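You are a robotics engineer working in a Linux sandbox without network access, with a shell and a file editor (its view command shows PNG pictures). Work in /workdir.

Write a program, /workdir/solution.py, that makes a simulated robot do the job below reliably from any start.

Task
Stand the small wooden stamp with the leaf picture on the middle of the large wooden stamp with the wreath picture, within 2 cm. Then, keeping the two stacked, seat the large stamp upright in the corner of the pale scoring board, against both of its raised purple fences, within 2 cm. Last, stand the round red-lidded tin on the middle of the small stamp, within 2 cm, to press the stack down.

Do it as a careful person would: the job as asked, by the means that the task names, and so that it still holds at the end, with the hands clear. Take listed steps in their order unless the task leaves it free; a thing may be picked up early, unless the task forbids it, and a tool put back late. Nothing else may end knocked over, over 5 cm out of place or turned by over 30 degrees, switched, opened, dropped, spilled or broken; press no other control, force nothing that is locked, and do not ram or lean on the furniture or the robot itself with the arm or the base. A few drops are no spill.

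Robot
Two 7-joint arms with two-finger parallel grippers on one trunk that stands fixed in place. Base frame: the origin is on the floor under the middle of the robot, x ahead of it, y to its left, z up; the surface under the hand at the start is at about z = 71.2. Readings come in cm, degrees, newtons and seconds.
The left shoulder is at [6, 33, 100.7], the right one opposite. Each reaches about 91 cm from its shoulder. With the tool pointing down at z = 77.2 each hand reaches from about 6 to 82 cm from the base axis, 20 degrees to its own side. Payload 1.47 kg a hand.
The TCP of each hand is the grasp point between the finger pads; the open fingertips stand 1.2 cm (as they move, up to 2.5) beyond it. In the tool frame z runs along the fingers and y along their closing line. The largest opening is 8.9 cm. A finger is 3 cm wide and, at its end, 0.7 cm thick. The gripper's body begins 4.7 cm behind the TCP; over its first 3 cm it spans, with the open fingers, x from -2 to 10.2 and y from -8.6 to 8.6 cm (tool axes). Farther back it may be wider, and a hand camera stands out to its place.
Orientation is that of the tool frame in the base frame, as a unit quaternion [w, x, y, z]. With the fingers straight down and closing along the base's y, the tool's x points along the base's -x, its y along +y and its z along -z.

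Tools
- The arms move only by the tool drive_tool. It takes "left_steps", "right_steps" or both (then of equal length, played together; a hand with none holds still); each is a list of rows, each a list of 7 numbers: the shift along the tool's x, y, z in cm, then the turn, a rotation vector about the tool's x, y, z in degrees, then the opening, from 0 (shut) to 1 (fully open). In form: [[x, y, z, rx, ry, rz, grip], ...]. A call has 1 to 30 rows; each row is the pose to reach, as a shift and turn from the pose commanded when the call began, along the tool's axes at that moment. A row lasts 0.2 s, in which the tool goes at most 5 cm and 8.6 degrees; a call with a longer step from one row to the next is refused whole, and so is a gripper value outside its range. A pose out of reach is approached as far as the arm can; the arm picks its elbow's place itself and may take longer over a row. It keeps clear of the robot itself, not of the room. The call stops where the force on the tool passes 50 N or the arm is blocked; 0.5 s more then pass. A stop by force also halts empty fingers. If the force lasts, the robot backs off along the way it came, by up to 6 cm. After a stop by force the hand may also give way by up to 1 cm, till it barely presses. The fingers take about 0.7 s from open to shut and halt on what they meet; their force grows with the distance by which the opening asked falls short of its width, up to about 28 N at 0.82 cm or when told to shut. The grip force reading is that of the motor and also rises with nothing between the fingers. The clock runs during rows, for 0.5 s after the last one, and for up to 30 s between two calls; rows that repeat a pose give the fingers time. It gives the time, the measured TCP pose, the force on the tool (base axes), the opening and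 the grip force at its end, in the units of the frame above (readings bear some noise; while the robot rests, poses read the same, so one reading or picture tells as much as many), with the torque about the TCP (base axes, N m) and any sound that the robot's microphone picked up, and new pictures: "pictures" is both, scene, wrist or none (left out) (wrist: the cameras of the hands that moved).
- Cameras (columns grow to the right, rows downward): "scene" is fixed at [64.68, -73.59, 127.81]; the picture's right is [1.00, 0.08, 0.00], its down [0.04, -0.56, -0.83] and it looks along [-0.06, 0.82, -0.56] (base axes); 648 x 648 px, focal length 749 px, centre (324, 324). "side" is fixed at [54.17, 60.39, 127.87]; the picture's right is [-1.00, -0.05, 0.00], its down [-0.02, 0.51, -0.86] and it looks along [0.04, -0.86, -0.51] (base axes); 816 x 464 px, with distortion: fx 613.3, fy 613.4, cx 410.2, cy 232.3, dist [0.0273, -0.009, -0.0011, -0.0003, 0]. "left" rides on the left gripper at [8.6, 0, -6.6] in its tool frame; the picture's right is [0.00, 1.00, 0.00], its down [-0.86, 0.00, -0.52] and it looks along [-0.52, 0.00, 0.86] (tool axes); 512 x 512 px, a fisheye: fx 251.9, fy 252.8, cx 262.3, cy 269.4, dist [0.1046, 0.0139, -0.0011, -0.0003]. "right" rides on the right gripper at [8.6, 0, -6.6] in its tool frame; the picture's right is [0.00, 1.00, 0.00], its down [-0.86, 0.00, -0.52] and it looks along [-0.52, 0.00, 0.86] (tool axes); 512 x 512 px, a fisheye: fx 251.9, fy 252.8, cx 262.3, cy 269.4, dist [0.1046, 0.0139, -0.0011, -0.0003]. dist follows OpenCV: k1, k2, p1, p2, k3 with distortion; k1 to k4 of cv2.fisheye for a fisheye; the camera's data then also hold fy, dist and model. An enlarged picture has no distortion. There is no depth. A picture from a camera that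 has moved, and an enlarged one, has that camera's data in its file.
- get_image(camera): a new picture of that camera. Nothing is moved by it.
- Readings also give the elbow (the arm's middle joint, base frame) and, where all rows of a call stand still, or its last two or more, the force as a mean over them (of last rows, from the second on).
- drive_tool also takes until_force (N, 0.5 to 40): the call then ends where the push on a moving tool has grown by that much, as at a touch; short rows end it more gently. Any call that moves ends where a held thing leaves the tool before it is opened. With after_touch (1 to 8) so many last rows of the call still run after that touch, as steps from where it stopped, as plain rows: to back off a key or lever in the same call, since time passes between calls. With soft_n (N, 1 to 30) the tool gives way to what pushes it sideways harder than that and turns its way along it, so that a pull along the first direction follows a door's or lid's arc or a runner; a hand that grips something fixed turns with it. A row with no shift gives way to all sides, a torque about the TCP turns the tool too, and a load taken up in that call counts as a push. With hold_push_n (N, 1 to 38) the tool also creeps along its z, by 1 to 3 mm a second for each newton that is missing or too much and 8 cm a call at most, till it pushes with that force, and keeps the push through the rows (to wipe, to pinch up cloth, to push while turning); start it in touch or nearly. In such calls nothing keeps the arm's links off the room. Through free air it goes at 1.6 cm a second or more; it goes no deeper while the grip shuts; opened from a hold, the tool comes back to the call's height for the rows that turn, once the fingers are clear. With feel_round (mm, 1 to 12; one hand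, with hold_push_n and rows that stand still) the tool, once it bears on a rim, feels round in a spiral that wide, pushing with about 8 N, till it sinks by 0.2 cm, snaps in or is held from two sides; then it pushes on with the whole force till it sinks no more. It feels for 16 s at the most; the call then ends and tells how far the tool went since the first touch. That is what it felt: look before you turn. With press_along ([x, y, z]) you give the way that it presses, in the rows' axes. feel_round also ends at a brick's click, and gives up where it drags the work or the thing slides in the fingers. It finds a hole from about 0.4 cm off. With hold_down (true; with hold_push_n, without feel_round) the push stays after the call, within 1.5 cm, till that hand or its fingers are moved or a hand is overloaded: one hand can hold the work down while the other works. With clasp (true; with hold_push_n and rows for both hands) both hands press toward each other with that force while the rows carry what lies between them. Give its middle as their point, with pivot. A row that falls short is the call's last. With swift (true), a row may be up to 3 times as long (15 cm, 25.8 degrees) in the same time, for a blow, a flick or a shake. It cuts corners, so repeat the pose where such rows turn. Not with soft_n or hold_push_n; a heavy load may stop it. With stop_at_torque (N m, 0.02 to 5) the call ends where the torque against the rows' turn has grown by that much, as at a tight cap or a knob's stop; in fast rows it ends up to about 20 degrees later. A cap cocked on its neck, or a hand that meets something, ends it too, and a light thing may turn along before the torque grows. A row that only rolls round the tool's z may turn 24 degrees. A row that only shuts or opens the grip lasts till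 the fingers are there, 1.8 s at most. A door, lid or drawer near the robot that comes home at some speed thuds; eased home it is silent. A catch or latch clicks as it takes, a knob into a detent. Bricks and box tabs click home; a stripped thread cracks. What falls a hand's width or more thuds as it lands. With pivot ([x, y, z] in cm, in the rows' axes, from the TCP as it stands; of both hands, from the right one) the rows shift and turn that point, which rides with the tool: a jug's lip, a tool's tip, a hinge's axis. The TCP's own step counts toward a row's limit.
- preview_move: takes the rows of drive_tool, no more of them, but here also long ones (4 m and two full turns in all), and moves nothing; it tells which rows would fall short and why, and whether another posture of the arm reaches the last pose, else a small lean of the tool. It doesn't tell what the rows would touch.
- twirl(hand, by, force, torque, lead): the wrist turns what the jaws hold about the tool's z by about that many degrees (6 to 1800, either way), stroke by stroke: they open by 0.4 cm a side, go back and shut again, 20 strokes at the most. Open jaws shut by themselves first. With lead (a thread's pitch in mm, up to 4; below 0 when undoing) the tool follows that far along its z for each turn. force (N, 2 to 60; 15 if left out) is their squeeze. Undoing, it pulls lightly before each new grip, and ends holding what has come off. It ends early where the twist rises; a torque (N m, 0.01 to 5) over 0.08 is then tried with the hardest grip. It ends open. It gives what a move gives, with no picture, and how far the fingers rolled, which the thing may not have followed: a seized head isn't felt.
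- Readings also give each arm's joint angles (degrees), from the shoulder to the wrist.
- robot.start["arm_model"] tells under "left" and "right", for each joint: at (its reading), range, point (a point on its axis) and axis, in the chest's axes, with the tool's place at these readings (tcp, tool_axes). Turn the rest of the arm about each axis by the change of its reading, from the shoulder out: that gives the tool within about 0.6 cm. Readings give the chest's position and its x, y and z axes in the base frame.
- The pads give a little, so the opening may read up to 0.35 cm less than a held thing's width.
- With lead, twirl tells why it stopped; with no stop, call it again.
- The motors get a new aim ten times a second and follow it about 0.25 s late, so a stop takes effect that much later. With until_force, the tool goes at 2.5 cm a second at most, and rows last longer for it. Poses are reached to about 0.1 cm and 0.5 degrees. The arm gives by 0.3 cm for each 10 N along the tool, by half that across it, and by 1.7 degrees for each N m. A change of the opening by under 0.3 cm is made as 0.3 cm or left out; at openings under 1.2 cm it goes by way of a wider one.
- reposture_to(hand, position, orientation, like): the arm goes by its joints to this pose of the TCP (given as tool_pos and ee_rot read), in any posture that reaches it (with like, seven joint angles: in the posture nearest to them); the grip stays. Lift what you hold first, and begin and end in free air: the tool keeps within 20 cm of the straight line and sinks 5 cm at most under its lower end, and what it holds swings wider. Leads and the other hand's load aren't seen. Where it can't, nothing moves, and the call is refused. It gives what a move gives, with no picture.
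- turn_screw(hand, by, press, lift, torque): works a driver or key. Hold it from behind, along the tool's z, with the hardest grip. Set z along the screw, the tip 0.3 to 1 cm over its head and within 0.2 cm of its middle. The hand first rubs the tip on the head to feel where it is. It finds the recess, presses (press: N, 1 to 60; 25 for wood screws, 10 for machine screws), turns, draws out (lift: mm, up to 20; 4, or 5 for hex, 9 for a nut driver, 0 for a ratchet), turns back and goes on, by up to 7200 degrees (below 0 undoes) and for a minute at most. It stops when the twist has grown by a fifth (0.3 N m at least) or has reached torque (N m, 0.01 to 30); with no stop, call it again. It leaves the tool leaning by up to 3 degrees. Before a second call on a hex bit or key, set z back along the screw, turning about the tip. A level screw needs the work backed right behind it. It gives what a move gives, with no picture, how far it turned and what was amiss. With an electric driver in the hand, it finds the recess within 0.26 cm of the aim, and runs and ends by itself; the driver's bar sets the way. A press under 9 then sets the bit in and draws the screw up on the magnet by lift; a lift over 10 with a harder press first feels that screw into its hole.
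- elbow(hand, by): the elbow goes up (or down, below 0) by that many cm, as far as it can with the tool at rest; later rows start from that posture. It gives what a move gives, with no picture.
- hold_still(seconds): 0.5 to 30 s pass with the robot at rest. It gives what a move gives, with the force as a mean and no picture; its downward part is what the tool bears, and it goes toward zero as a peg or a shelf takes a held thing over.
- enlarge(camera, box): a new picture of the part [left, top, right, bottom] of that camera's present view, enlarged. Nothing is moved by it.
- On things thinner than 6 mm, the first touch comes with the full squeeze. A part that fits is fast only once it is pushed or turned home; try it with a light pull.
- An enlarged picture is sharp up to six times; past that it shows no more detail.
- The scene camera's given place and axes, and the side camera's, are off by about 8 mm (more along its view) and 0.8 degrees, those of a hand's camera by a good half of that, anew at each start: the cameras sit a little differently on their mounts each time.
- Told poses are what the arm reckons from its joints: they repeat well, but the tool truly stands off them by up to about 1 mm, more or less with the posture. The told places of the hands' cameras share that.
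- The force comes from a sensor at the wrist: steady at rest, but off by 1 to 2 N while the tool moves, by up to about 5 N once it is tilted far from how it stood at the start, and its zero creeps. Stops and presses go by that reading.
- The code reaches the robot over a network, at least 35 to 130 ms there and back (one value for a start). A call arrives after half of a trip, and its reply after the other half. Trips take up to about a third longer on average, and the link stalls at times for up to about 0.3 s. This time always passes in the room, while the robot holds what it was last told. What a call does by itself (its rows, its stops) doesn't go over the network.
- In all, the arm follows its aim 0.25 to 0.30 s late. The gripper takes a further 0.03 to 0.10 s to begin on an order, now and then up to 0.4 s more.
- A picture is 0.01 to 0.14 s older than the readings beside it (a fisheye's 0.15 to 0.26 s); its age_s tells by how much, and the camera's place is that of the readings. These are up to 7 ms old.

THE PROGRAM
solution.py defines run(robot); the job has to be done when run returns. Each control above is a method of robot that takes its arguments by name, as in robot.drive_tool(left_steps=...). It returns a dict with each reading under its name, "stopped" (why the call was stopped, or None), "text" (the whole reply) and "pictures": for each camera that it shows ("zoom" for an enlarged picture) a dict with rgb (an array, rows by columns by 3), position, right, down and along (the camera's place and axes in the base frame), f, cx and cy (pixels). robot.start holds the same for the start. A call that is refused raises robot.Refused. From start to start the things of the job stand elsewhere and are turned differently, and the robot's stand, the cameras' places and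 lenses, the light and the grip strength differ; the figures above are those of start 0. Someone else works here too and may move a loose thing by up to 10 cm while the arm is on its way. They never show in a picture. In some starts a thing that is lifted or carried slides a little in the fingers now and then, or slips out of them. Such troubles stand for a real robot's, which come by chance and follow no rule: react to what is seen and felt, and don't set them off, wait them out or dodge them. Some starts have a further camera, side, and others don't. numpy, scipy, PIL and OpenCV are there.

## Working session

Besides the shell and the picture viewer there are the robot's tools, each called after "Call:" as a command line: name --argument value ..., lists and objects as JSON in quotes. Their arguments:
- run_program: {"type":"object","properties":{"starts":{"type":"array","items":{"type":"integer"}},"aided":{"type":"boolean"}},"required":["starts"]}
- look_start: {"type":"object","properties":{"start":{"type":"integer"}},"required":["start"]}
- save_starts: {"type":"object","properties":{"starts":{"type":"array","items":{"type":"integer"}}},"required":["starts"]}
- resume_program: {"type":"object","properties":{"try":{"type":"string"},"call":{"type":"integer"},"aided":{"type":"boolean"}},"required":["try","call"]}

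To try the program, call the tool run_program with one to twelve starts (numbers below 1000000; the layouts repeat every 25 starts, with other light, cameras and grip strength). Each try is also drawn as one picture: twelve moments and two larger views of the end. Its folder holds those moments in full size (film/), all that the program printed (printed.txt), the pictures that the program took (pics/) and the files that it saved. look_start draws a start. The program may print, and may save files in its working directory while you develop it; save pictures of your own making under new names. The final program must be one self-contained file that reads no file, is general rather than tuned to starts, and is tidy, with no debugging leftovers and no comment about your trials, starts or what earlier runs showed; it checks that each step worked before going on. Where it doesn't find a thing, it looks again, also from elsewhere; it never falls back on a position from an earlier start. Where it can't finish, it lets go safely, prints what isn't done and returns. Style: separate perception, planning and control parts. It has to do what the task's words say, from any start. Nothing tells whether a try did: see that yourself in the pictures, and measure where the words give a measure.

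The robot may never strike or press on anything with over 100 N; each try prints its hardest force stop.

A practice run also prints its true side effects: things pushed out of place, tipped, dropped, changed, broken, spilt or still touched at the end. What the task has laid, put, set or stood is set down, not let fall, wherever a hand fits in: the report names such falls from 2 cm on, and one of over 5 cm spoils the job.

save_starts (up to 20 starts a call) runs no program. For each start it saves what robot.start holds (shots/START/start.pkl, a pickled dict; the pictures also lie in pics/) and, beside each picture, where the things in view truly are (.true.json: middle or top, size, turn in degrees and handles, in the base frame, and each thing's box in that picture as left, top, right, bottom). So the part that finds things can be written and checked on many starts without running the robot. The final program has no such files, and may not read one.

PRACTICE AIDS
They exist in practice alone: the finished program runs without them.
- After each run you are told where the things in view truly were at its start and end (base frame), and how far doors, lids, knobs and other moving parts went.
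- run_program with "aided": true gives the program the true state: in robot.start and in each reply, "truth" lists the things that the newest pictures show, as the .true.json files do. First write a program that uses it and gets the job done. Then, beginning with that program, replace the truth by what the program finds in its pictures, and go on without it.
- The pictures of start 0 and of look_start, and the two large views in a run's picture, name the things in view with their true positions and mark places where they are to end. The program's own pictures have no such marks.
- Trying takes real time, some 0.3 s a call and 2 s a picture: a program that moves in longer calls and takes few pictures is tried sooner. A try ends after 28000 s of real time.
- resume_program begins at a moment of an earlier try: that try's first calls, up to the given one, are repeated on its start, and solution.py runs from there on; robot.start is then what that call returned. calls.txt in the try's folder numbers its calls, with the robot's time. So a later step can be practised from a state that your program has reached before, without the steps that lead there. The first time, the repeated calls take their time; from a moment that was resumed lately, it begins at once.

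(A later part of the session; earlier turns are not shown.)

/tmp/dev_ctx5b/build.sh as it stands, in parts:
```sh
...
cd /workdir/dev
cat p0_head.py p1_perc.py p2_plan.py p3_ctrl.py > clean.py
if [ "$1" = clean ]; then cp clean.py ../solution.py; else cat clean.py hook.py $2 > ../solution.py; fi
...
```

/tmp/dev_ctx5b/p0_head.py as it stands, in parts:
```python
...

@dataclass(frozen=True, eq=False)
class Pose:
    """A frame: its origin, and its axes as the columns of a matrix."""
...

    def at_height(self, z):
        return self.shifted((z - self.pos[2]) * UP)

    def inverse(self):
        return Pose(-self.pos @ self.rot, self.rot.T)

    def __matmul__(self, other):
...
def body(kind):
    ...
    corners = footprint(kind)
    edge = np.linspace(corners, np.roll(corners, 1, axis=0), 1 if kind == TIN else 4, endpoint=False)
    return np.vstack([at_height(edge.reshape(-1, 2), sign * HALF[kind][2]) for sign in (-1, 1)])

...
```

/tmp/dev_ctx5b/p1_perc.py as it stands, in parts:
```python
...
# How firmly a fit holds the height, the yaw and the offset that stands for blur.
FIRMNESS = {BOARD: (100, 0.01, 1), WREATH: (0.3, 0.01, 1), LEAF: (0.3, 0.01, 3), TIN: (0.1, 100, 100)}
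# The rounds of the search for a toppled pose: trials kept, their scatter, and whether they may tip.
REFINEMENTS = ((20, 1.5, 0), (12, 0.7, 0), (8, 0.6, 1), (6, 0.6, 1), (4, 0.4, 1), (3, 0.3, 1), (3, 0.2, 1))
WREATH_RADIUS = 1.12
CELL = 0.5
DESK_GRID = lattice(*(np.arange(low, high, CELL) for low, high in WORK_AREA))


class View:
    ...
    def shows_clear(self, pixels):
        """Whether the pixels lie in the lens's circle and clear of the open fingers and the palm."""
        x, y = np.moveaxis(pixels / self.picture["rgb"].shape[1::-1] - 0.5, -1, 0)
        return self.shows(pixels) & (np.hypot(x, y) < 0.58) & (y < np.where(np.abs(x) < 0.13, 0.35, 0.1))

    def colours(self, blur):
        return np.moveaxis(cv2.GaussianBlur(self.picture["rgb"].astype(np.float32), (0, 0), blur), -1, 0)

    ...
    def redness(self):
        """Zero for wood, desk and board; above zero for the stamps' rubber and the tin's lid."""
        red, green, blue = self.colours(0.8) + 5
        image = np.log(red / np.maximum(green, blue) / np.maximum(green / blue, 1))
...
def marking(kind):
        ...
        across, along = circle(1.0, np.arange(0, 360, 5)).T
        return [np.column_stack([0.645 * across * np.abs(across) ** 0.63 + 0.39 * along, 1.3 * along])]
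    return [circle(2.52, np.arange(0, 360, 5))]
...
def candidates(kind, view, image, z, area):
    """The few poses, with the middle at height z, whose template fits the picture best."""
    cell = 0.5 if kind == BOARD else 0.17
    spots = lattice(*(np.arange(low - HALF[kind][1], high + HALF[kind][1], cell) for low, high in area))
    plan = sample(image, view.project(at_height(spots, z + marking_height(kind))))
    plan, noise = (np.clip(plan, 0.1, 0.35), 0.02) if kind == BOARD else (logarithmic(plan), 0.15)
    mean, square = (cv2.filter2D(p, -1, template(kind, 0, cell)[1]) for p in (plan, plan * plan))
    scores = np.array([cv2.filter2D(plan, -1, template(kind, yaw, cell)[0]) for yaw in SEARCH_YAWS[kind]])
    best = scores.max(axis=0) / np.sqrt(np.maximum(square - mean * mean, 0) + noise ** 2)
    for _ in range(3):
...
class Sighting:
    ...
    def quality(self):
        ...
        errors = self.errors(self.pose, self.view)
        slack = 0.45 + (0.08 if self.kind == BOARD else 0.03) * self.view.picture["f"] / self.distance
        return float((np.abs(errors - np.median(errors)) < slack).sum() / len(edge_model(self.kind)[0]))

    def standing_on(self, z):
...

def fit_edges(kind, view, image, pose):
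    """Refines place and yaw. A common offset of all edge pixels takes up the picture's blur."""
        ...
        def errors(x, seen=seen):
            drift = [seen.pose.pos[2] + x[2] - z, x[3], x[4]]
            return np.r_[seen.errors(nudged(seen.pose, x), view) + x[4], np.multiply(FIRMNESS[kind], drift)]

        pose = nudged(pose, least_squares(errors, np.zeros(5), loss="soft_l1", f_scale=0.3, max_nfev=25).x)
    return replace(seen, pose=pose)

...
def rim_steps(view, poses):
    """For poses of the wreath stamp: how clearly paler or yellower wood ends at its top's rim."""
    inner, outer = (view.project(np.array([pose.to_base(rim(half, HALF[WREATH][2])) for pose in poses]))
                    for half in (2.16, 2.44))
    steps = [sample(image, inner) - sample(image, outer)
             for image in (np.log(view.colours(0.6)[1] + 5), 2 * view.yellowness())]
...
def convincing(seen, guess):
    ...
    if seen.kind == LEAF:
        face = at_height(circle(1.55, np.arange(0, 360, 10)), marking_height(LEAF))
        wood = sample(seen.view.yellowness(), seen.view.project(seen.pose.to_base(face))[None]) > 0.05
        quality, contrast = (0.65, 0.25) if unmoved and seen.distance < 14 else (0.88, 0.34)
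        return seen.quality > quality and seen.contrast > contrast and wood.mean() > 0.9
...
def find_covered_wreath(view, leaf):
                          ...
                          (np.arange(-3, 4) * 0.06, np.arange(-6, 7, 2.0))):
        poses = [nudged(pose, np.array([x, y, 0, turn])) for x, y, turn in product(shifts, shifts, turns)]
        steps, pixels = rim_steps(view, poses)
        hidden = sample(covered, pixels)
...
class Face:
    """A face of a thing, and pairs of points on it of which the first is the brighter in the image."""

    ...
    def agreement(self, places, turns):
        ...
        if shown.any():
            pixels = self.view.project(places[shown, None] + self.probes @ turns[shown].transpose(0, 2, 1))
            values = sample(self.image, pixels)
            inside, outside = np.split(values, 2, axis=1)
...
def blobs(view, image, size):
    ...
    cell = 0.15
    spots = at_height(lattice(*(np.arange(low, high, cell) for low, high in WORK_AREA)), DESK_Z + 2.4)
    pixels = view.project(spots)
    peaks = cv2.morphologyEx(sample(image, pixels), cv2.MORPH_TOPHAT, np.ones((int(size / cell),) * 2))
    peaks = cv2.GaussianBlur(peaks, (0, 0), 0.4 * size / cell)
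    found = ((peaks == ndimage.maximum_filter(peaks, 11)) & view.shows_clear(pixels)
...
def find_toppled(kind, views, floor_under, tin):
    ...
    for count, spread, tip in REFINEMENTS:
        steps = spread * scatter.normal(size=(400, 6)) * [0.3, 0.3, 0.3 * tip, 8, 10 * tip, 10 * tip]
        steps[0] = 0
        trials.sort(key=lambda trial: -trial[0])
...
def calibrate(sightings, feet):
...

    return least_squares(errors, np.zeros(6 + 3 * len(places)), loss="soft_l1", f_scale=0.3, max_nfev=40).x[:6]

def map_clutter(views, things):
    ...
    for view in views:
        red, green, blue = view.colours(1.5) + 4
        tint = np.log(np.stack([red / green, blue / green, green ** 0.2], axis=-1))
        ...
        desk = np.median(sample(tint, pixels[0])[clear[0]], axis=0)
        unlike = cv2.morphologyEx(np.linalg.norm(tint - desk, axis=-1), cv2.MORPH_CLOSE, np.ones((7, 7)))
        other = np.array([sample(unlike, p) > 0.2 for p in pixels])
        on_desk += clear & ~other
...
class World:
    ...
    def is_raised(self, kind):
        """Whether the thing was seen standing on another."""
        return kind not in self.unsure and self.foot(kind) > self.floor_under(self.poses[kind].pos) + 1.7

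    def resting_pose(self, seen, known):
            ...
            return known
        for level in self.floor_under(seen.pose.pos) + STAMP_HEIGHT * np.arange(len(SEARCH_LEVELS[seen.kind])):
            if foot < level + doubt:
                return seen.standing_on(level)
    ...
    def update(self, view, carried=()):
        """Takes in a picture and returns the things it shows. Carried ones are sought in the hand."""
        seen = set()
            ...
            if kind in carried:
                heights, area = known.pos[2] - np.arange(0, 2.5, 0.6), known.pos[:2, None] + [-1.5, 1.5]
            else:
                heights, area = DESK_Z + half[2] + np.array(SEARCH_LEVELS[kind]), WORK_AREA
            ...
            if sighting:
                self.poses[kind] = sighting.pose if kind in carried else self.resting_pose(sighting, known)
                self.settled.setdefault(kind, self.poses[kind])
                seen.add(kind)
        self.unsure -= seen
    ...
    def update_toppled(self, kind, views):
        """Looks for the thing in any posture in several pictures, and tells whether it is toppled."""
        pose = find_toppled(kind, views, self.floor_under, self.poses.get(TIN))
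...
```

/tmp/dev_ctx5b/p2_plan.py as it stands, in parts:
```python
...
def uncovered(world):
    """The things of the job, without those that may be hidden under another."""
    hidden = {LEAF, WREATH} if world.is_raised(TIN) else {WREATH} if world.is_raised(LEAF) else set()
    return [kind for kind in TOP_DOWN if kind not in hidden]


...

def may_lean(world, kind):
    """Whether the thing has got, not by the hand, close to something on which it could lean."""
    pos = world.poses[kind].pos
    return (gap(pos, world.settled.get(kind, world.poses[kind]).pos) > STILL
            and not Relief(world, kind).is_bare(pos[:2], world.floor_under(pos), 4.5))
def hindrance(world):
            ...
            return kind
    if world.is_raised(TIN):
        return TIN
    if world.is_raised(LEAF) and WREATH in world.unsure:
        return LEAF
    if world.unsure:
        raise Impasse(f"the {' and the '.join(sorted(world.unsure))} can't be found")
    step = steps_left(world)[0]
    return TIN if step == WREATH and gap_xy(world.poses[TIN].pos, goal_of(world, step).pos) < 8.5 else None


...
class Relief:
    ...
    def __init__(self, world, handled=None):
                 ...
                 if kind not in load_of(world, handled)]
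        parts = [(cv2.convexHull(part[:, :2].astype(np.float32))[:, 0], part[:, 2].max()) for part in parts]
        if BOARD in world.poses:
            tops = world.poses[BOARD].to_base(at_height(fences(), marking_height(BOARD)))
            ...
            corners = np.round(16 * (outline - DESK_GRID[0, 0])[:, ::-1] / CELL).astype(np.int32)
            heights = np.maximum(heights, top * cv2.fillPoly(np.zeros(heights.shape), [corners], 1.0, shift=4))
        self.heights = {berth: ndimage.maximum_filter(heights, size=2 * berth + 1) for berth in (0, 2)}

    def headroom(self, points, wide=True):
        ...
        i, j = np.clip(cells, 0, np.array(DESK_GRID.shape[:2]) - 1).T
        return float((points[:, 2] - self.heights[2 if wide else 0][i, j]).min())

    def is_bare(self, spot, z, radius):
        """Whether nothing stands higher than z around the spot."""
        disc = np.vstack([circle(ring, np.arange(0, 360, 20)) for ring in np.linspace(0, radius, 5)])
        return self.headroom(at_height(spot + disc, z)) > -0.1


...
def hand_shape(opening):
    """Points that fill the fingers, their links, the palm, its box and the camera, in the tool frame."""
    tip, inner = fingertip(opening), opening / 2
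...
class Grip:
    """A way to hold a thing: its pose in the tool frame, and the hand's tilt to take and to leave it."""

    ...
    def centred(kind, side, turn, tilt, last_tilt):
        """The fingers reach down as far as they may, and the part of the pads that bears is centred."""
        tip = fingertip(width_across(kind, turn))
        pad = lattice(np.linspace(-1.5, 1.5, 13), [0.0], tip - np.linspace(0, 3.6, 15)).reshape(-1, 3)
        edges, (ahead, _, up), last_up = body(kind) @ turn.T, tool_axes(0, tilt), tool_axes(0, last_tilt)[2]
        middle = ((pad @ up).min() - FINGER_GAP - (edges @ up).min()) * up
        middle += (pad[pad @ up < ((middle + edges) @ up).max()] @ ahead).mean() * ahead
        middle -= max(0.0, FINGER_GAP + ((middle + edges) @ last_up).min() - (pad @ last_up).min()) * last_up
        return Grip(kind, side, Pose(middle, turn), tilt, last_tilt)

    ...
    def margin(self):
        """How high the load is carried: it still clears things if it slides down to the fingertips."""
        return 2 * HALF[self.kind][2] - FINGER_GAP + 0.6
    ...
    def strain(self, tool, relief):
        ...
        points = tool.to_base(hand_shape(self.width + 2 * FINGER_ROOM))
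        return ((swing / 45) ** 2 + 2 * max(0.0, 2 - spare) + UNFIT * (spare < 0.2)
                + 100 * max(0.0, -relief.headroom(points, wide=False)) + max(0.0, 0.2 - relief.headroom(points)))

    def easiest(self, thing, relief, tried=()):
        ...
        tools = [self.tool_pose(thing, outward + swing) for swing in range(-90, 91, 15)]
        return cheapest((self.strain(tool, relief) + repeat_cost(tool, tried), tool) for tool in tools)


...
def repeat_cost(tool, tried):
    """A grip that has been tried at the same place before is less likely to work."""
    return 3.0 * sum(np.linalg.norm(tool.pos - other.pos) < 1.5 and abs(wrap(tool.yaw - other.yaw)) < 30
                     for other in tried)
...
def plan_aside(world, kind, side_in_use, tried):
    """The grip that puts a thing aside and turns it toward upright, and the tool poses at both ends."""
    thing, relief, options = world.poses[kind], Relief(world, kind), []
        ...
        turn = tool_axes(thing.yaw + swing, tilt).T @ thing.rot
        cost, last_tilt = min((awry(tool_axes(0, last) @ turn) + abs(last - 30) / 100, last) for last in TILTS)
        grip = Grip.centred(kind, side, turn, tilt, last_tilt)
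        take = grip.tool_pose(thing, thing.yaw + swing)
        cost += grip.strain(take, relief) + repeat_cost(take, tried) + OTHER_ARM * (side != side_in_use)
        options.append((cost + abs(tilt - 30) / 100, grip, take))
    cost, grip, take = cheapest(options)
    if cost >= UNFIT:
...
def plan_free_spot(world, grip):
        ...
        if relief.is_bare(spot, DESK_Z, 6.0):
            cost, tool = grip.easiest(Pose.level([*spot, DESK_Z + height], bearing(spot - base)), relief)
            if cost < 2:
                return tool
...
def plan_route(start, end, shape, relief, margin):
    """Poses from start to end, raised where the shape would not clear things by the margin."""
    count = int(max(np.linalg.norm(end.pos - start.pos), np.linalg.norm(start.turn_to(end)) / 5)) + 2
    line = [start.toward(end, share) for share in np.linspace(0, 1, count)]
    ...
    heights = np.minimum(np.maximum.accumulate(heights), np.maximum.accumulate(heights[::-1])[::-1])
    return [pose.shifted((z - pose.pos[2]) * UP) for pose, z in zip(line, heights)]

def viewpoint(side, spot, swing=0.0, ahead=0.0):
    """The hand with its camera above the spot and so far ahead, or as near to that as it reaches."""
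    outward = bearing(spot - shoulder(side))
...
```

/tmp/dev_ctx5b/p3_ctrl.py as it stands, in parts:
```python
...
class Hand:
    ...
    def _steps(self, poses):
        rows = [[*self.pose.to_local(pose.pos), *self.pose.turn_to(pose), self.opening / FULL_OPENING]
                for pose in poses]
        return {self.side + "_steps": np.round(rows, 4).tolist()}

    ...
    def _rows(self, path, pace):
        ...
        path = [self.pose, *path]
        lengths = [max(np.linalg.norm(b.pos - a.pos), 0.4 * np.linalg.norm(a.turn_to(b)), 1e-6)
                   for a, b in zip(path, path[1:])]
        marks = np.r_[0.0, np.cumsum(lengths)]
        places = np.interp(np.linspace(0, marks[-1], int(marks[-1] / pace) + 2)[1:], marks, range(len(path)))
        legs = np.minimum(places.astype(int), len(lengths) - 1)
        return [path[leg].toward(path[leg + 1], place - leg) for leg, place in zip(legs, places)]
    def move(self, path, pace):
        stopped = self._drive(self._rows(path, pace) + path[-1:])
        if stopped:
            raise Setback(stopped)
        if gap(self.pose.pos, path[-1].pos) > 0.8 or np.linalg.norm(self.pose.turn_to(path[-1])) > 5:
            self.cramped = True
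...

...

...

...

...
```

```bash
cd /workdir/dev; cat > /tmp/tidy.py <<'EOF'
def edit(f,pairs):
    p=open(f).read()
    for a,b in pairs:
        assert p.count(a)==1,(f,a,p.count(a))
        p=p.replace(a,b)
    open(f,'w').write(p)
edit('p0_head.py',[
("""    edge = np.linspace(corners, np.roll(corners, 1, axis=0), 1 if kind == TIN else 4, endpoint=False)
""","""    per_side = 1 if kind == TIN else 4
    edge = np.linspace(corners, np.roll(corners, 1, axis=0), per_side, endpoint=False)
"""),
])
edit('p1_perc.py',[
("FIRMNESS = {BOARD: (100, 0.01, 1), WREATH: (0.3, 0.01, 1), LEAF: (0.3, 0.01, 3), TIN: (0.1, 100, 100)}",
 "FIRMNESS = {BOARD: (100, 0.01, 1), WREATH: (0.3, 0.01, 1), LEAF: (0.3, 0.01, 3),\n            TIN: (0.1, 100, 100)}"),
("(4, 0.4, 1), (3, 0.3, 1), (3, 0.2, 1))","(4, 0.4, 1), (3, 0.3, 1),\n               (3, 0.2, 1))"),
("lie in the lens's circle and clear of the open fingers and the palm.","lie in the lens's circle, clear of the fingers and the palm."),
("        return self.shows(pixels) & (np.hypot(x, y) < 0.58) & (y < np.where(np.abs(x) < 0.13, 0.35, 0.1))",
 "        above_hand = y < np.where(np.abs(x) < 0.13, 0.35, 0.1)\n        return self.shows(pixels) & (np.hypot(x, y) < 0.58) & above_hand"),
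("""        return np.moveaxis(cv2.GaussianBlur(self.picture["rgb"].astype(np.float32), (0, 0), blur), -1, 0)""",
 """        return cv2.split(cv2.GaussianBlur(self.picture["rgb"].astype(np.float32), (0, 0), blur))"""),
("red, green, blue = self.colours(0.8) + 5","red, green, blue = np.add(self.colours(0.8), 5)"),
("red, green, blue = view.colours(1.5) + 4","red, green, blue = np.add(view.colours(1.5), 4)"),
("        return [np.column_stack([0.645 * across * np.abs(across) ** 0.63 + 0.39 * along, 1.3 * along])]",
 "        bulge = 0.645 * across * np.abs(across) ** 0.63\n        return [np.column_stack([bulge + 0.39 * along, 1.3 * along])]"),
("""    cell = 0.5 if kind == BOARD else 0.17
    spots = lattice(*(np.arange(low - HALF[kind][1], high + HALF[kind][1], cell) for low, high in area))
""","""    cell, border = 0.5 if kind == BOARD else 0.17, HALF[kind][1]
    spots = lattice(*(np.arange(low - border, high + border, cell) for low, high in area))
"""),
("[0]) for yaw in SEARCH_YAWS[kind]])","[0])\n                       for yaw in SEARCH_YAWS[kind]])"),
("""        slack = 0.45 + (0.08 if self.kind == BOARD else 0.03) * self.view.picture["f"] / self.distance
        return float((np.abs(errors - np.median(errors)) < slack).sum() / len(edge_model(self.kind)[0]))
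""","""        pixels_per_cm = self.view.picture["f"] / self.distance
        slack = 0.45 + (0.08 if self.kind == BOARD else 0.03) * pixels_per_cm
        return np.sum(np.abs(errors - np.median(errors)) < slack) / len(edge_model(self.kind)[0])
"""),
("def fit_edges(",'''def robust_fit(errors, count, rounds):
    """The `count` numbers, near zero, that make most of the errors small."""
    return least_squares(errors, np.zeros(count), loss="soft_l1", f_scale=0.3, max_nfev=rounds).x


def fit_edges('''),
("""            drift = [seen.pose.pos[2] + x[2] - z, x[3], x[4]]
            return np.r_[seen.errors(nudged(seen.pose, x), view) + x[4], np.multiply(FIRMNESS[kind], drift)]

        pose = nudged(pose, least_squares(errors, np.zeros(5), loss="soft_l1", f_scale=0.3, max_nfev=25).x)
""","""            drift = np.multiply(FIRMNESS[kind], [seen.pose.pos[2] + x[2] - z, x[3], x[4]])
            return np.r_[seen.errors(nudged(seen.pose, x), view) + x[4], drift]

        pose = nudged(pose, robust_fit(errors, 5, rounds=25))
"""),
("""    return least_squares(errors, np.zeros(6 + 3 * len(places)), loss="soft_l1", f_scale=0.3, max_nfev=40).x[:6]""",
 """    return robust_fit(errors, 6 + 3 * len(places), rounds=40)[:6]"""),
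("""    inner, outer = (view.project(np.array([pose.to_base(rim(half, HALF[WREATH][2])) for pose in poses]))
                    for half in (2.16, 2.44))
""","""    inner, outer = (view.project(np.array([pose.to_base(ring) for pose in poses]))
                    for ring in (rim(2.16, HALF[WREATH][2]), rim(2.44, HALF[WREATH][2])))
"""),
("""        face = at_height(circle(1.55, np.arange(0, 360, 10)), marking_height(LEAF))
        wood = sample(seen.view.yellowness(), seen.view.project(seen.pose.to_base(face))[None]) > 0.05
""","""        face = seen.pose.to_base(at_height(circle(1.55, np.arange(0, 360, 10)), HALF[LEAF][2]))
        wood = sample(seen.view.yellowness(), seen.view.project(face)[None]) > 0.05
"""),
("np.array([x, y, 0, turn])) for x, y, turn in","np.array([x, y, 0, turn]))\n                 for x, y, turn in"),
("A face of a thing, and pairs of points on it of which the first is the brighter in the image.","A face of a thing. The first half of its probes is brighter in the image than the second."),
("""            pixels = self.view.project(places[shown, None] + self.probes @ turns[shown].transpose(0, 2, 1))
""","""            points = places[shown, None] + self.probes @ turns[shown].transpose(0, 2, 1)
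            pixels = self.view.project(points)
"""),
("""    spots = at_height(lattice(*(np.arange(low, high, cell) for low, high in WORK_AREA)), DESK_Z + 2.4)
""","""    spots = at_height(desk_grid(cell), DESK_Z + STAMP_HEIGHT)
"""),
("""DESK_GRID = lattice(*(np.arange(low, high, CELL) for low, high in WORK_AREA))
""","""DESK_GRID = desk_grid(CELL)
"""),
("""    peaks = cv2.morphologyEx(sample(image, pixels), cv2.MORPH_TOPHAT, np.ones((int(size / cell),) * 2))
""","""    window = np.ones((int(size / cell),) * 2)
    peaks = cv2.morphologyEx(sample(image, pixels), cv2.MORPH_TOPHAT, window)
"""),
("""        steps = spread * scatter.normal(size=(400, 6)) * [0.3, 0.3, 0.3 * tip, 8, 10 * tip, 10 * tip]
""","""        sizes = spread * np.array([0.3, 0.3, 0.3 * tip, 8, 10 * tip, 10 * tip])
        steps = scatter.normal(size=(400, 6)) * sizes
"""),
("""        unlike = cv2.morphologyEx(np.linalg.norm(tint - desk, axis=-1), cv2.MORPH_CLOSE, np.ones((7, 7)))
""","""        unlike = np.linalg.norm(tint - desk, axis=-1)
        unlike = cv2.morphologyEx(unlike, cv2.MORPH_CLOSE, np.ones((7, 7)))
"""),
("        return kind not in self.unsure and self.foot(kind) > self.floor_under(self.poses[kind].pos) + 1.7",
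 "        return (kind not in self.unsure\n                and self.foot(kind) > self.floor_under(self.poses[kind].pos) + 1.7)"),
("""        for level in self.floor_under(seen.pose.pos) + STAMP_HEIGHT * np.arange(len(SEARCH_LEVELS[seen.kind])):
""","""        floor = self.floor_under(seen.pose.pos)
        for level in floor + STAMP_HEIGHT * np.arange(len(SEARCH_LEVELS[seen.kind])):
"""),
("Takes in a picture and returns the things it shows. Carried ones are sought in the hand.","Takes in a picture and returns what it shows. Carried things are sought in the hand."),
("""                heights, area = known.pos[2] - np.arange(0, 2.5, 0.6), known.pos[:2, None] + [-1.5, 1.5]
""","""                heights = known.pos[2] - np.arange(0, 2.5, 0.6)
                area = known.pos[:2, None] + [-1.5, 1.5]
"""),
("""                self.poses[kind] = sighting.pose if kind in carried else self.resting_pose(sighting, known)
                self.settled.setdefault(kind, self.poses[kind])
""","""                pose = sighting.pose if kind in carried else self.resting_pose(sighting, known)
                self.poses[kind] = pose
                self.settled.setdefault(kind, pose)
"""),
("Looks for the thing in any posture in several pictures, and tells whether it is toppled.","Looks for the thing in any posture in the pictures, and tells whether it is toppled."),
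])
edit('p0_head.py',[
("@dataclass(frozen=True, eq=False)\nclass Pose:",'''def desk_grid(cell):
    return lattice(*(np.arange(low, high, cell) for low, high in WORK_AREA))


@dataclass(frozen=True, eq=False)
class Pose:'''),
("    def at_height(self, z):\n        return self.shifted((z - self.pos[2]) * UP)\n","    def at_height(self, z):\n        return self.shifted((z - self.pos[2]) * UP)\n\n    def levelled(self):\n        return Pose.level(self.pos, self.yaw)\n"),
])
edit('p2_plan.py',[
("""    hidden = {LEAF, WREATH} if world.is_raised(TIN) else {WREATH} if world.is_raised(LEAF) else set()
    return [kind for kind in TOP_DOWN if kind not in hidden]
""","""    if world.is_raised(TIN):
        return [TIN, BOARD]
    return [TIN, LEAF, BOARD] if world.is_raised(LEAF) else list(TOP_DOWN)
"""),
("""    step = steps_left(world)[0]
    return TIN if step == WREATH and gap_xy(world.poses[TIN].pos, goal_of(world, step).pos) < 8.5 else None
""","""    tin_near_corner = gap_xy(world.poses[TIN].pos, goal_of(world, WREATH).pos) < 8.5
    return TIN if tin_near_corner and steps_left(world)[0] == WREATH else None
"""),
("part[:, 2].max()) for part in parts]","part[:, 2].max())\n                 for part in parts]"),
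("""            heights = np.maximum(heights, top * cv2.fillPoly(np.zeros(heights.shape), [corners], 1.0, shift=4))
        self.heights = {berth: ndimage.maximum_filter(heights, size=2 * berth + 1) for berth in (0, 2)}
""","""            covered = cv2.fillPoly(np.zeros(heights.shape), [corners], 1.0, shift=4)
            heights = np.maximum(heights, top * covered)
        self.heights, self.widened = heights, ndimage.maximum_filter(heights, size=5)
"""),
("self.heights[2 if wide else 0][i, j]","(self.widened if wide else self.heights)[i, j]"),
("""        disc = np.vstack([circle(ring, np.arange(0, 360, 20)) for ring in np.linspace(0, radius, 5)])
        return self.headroom(at_height(spot + disc, z)) > -0.1
""","""        rings = [circle(ring, np.arange(0, 360, 20)) for ring in np.linspace(0, radius, 5)]
        return self.headroom(at_height(spot + np.vstack(rings), z)) > -0.1
"""),
("Points that fill the fingers, their links, the palm, its box and the camera, in the tool frame.","Points in the tool frame that fill the fingers, their links, the palm and the camera."),
("A way to hold a thing: its pose in the tool frame, and the hand's tilt to take and to leave it.","A way to hold a thing: its pose in the tool frame, and the tilts to take and to leave it."),
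("The fingers reach down as far as they may, and the part of the pads that bears is centred.","The fingers reach as low as they may, and the part of the pads that bears is centred."),
("""        pad = lattice(np.linspace(-1.5, 1.5, 13), [0.0], tip - np.linspace(0, 3.6, 15)).reshape(-1, 3)
        edges, (ahead, _, up), last_up = body(kind) @ turn.T, tool_axes(0, tilt), tool_axes(0, last_tilt)[2]
""","""        pad = lattice(np.linspace(-1.5, 1.5, 13), [0.0], tip - np.linspace(0, 3.6, 15))
        pad, edges = pad.reshape(-1, 3), body(kind) @ turn.T
        (ahead, _, up), last_up = tool_axes(0, tilt), tool_axes(0, last_tilt)[2]
"""),
("""        middle -= max(0.0, FINGER_GAP + ((middle + edges) @ last_up).min() - (pad @ last_up).min()) * last_up
""","""        last_gap = (pad @ last_up).min() - ((middle + edges) @ last_up).min()
        middle -= max(0.0, FINGER_GAP - last_gap) * last_up
"""),
("How high the load is carried: it still clears things if it slides down to the fingertips.","How high the load is carried: it still clears things if it slides to the fingertips."),
("""        return ((swing / 45) ** 2 + 2 * max(0.0, 2 - spare) + UNFIT * (spare < 0.2)
                + 100 * max(0.0, -relief.headroom(points, wide=False)) + max(0.0, 0.2 - relief.headroom(points)))
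""","""        clash = max(0.0, -relief.headroom(points, wide=False))
        near_miss = max(0.0, 0.2 - relief.headroom(points))
        return ((swing / 45) ** 2 + 2 * max(0.0, 2 - spare) + UNFIT * (spare < 0.2)
                + 100 * clash + near_miss)
"""),
("repeat_cost(tool, tried), tool) for tool in tools)","repeat_cost(tool, tried), tool)\n                        for tool in tools)"),
("np.linalg.norm(tool.pos - other.pos) < 1.5 and","gap(tool.pos, other.pos) < 1.5 and"),
("The grip that puts a thing aside and turns it toward upright, and the tool poses at both ends.","The grip that puts a thing aside, turned toward upright, and the tool poses at both ends."),
("abs(last - 30) / 100, last) for last in TILTS)","abs(last - 30) / 100, last)\n                              for last in TILTS)"),
("""        cost += grip.strain(take, relief) + repeat_cost(take, tried) + OTHER_ARM * (side != side_in_use)
        options.append((cost + abs(tilt - 30) / 100, grip, take))
""","""        cost += grip.strain(take, relief) + repeat_cost(take, tried) + abs(tilt - 30) / 100
        options.append((cost + OTHER_ARM * (side != side_in_use), grip, take))
"""),
("""            cost, tool = grip.easiest(Pose.level([*spot, DESK_Z + height], bearing(spot - base)), relief)
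""","""            place = Pose.level([*spot, DESK_Z + height], bearing(spot - base))
            cost, tool = grip.easiest(place, relief)
"""),
("int(max(np.linalg.norm(end.pos - start.pos), np","int(max(gap(start.pos, end.pos), np"),
("    return [pose.shifted((z - pose.pos[2]) * UP) for pose, z in zip(line, heights)]","    return [pose.at_height(z) for pose, z in zip(line, heights)]"),
("The hand with its camera above the spot and so far ahead, or as near to that as it reaches.","The hand with its camera above the spot and so far ahead, or as near as it reaches."),
])
edit('p3_ctrl.py',[
("""        rows = [[*self.pose.to_local(pose.pos), *self.pose.turn_to(pose), self.opening / FULL_OPENING]
                for pose in poses]
""","""        grip = self.opening / FULL_OPENING
        rows = [[*self.pose.to_local(pose.pos), *self.pose.turn_to(pose), grip] for pose in poses]
"""),
("max(np.linalg.norm(b.pos - a.pos), 0.4","max(gap(a.pos, b.pos), 0.4"),
("""        places = np.interp(np.linspace(0, marks[-1], int(marks[-1] / pace) + 2)[1:], marks, range(len(path)))
""","""        stops = np.linspace(0, marks[-1], int(marks[-1] / pace) + 2)[1:]
        places = np.interp(stops, marks, range(len(path)))
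"""),
("""        stopped = self._drive(self._rows(path, pace) + path[-1:])
""","""        aim = path[-1]
        stopped = self._drive(self._rows(path, pace) + [aim])
"""),
("gap(self.pose.pos, path[-1].pos) > 0.8 or np.linalg.norm(self.pose.turn_to(path[-1])) > 5","gap(self.pose.pos, aim.pos) > 0.8 or np.linalg.norm(self.pose.turn_to(aim)) > 5"),
("""                hand=self.side, position=[57.0, 15.0 * SIDES[self.side], HIGH_Z], like=next(self.postures),
                orientation=np.roll(Rotation.from_matrix(axes).as_quat(), 1).tolist()))
""","""                hand=self.side, position=[57.0, 15.0 * SIDES[self.side], HIGH_Z],
                orientation=np.roll(Rotation.from_matrix(axes).as_quat(), 1).tolist(),
                like=next(self.postures)))
"""),
("""        self.move([Pose(np.array([42.0, 42.0 * SIDES[self.side], HIGH_Z + 3]), self.pose.rot)], FREE_PACE)
""","""        aside = np.array([42.0, 42.0 * SIDES[self.side], HIGH_Z + 3])
        self.move([Pose(aside, self.pose.rot)], FREE_PACE)
"""),
("""        hand.mount = calibrate(sorted(filter(None, sightings), key=lambda seen: seen.distance), feet)
""","""        nearest_first = sorted(filter(None, sightings), key=lambda seen: seen.distance)
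        hand.mount = calibrate(nearest_first, feet)
"""),
("""            for kind in uncovered(world):
                if kind != BOARD and kind in world.poses and (kind in world.unsure or may_lean(world, kind)):
                    if self.look_around(kind):
                        return
""","""            if any(may_be_toppled(world, kind) and self.look_around(kind)
                   for kind in uncovered(world)):
                return
"""),
("HALF[kind][2] * UP for kind in kinds if kind in world.poses]","HALF[kind][2] * UP\n                    for kind in kinds if kind in world.poses]"),
("Looks from all sides, anew if the thing lies off the spot, and tells whether it is toppled.","Looks from all sides, anew if the thing lies elsewhere, and tells if it is toppled."),
("Looks at the load and its goal, notes how the load sits in the hand, and returns what shows.","Notes how the load sits in the hand, and returns the things that the picture shows."),
("Takes the empty hand to the pose, in a posture from which it can go on to the further ones.","Takes the empty hand to the pose, in a posture that also reaches the further ones."),
("""        hand.move(plan_route(hand.pose, tool, hand_shape(FULL_OPENING), Relief(self.world), FREE_MARGIN),
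                  FREE_PACE)
""","""        shape = hand_shape(FULL_OPENING)
        hand.move(plan_route(hand.pose, tool, shape, Relief(self.world), FREE_MARGIN), FREE_PACE)
"""),
("""        grip = self.grip
        route = plan_route(self.hand.pose, tool, grip.shape(), Relief(self.world, grip.kind), grip.margin)
""","""        grip, relief = self.grip, Relief(self.world, self.grip.kind)
        route = plan_route(self.hand.pose, tool, grip.shape(), relief, grip.margin)
"""),
("else Pose.level(thing.pos, thing.yaw)","else thing.levelled()"),
("        self.travel(take.shifted(6.0 * UP), take, take.shifted(3.0 * UP), leave.shifted(3.0 * UP), leave)",
 "        self.travel(take.shifted(6 * UP), take, take.shifted(3 * UP), leave.shifted(3 * UP), leave)"),
("""            short_of_goal = turn_about(UP, tool.yaw) @ [-8.0, 0.0, DESK_Z + HALF[kind][2] - goal.pos[2]]
            self.carry(tool.shifted(short_of_goal))
""","""            short_of_goal = [-8.0, 0.0, DESK_Z + HALF[kind][2] - goal.pos[2]]
            self.carry(tool.shifted(turn_about(UP, tool.yaw) @ short_of_goal))
"""),
("""        self.world.settled.update({kind: self.world.poses[kind] for kind in load_of(self.world, self.grip.kind)})
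""","""        for kind in load_of(self.world, self.grip.kind):
            self.world.settled[kind] = self.world.poses[kind]
"""),
("""        eased = self.hand.pose.shifted(0.15 * UP)
""","""        eased = self.hand.pose.shifted(0.15 * UP)
        into_corner = self.world.poses[BOARD].rot @ [1, 1, 0] * (FENCE_ROOM + 0.3)
"""),
("eased.shifted(self.world.poses[BOARD].rot @ [1, 1, 0] * (FENCE_ROOM + 0.3))","eased.shifted(into_corner)"),
("""            self.hand.set_opening(max(self.grip.width, self.hand.reading["opening"]) + 2 * FINGER_ROOM)
""","""            width = max(self.grip.width, self.hand.reading["opening"])
            self.hand.set_opening(width + 2 * FINGER_ROOM)
"""),
])
edit('p2_plan.py',[
('''def may_lean(world, kind):
    """Whether the thing has got, not by the hand, close to something on which it could lean."""
    pos = world.poses[kind].pos
''','''def may_be_toppled(world, kind):
    """Whether the thing doesn't show from above, or has fallen near something it could lean on."""
    if kind == BOARD or kind not in world.poses:
        return False
    if kind in world.unsure:
        return True
    pos = world.poses[kind].pos
'''),
])
EOF
python /tmp/tidy.py && ./build.sh clean && awk 'length>100 {print FILENAME":"FNR": "$0}' p?_*.py; sh tt.sh 15_33:234 16_25:76 15_25:170 16_7:142 16_7:77 15_31:160
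```

```text
1426 clean.py
15_31:160 7 wrea t30 s=3.05 e=0.08 l=31 y=-6	15_33:234 7 tin t33 s=0.78 e=0.75 l=33 y= BAD
16_25:76 7 wrea t63 s=1.48 e=0.52 l=78 y= BAD	15_25:170 5 leaf t90 s=1.06 e=0.15 l=93 y=
16_7:142 7 leaf t90 s=1.76 e=0.11 l=91 y=	16_7:77 7 leaf t180 s=2.02 e=0.24 l=178 y=
```

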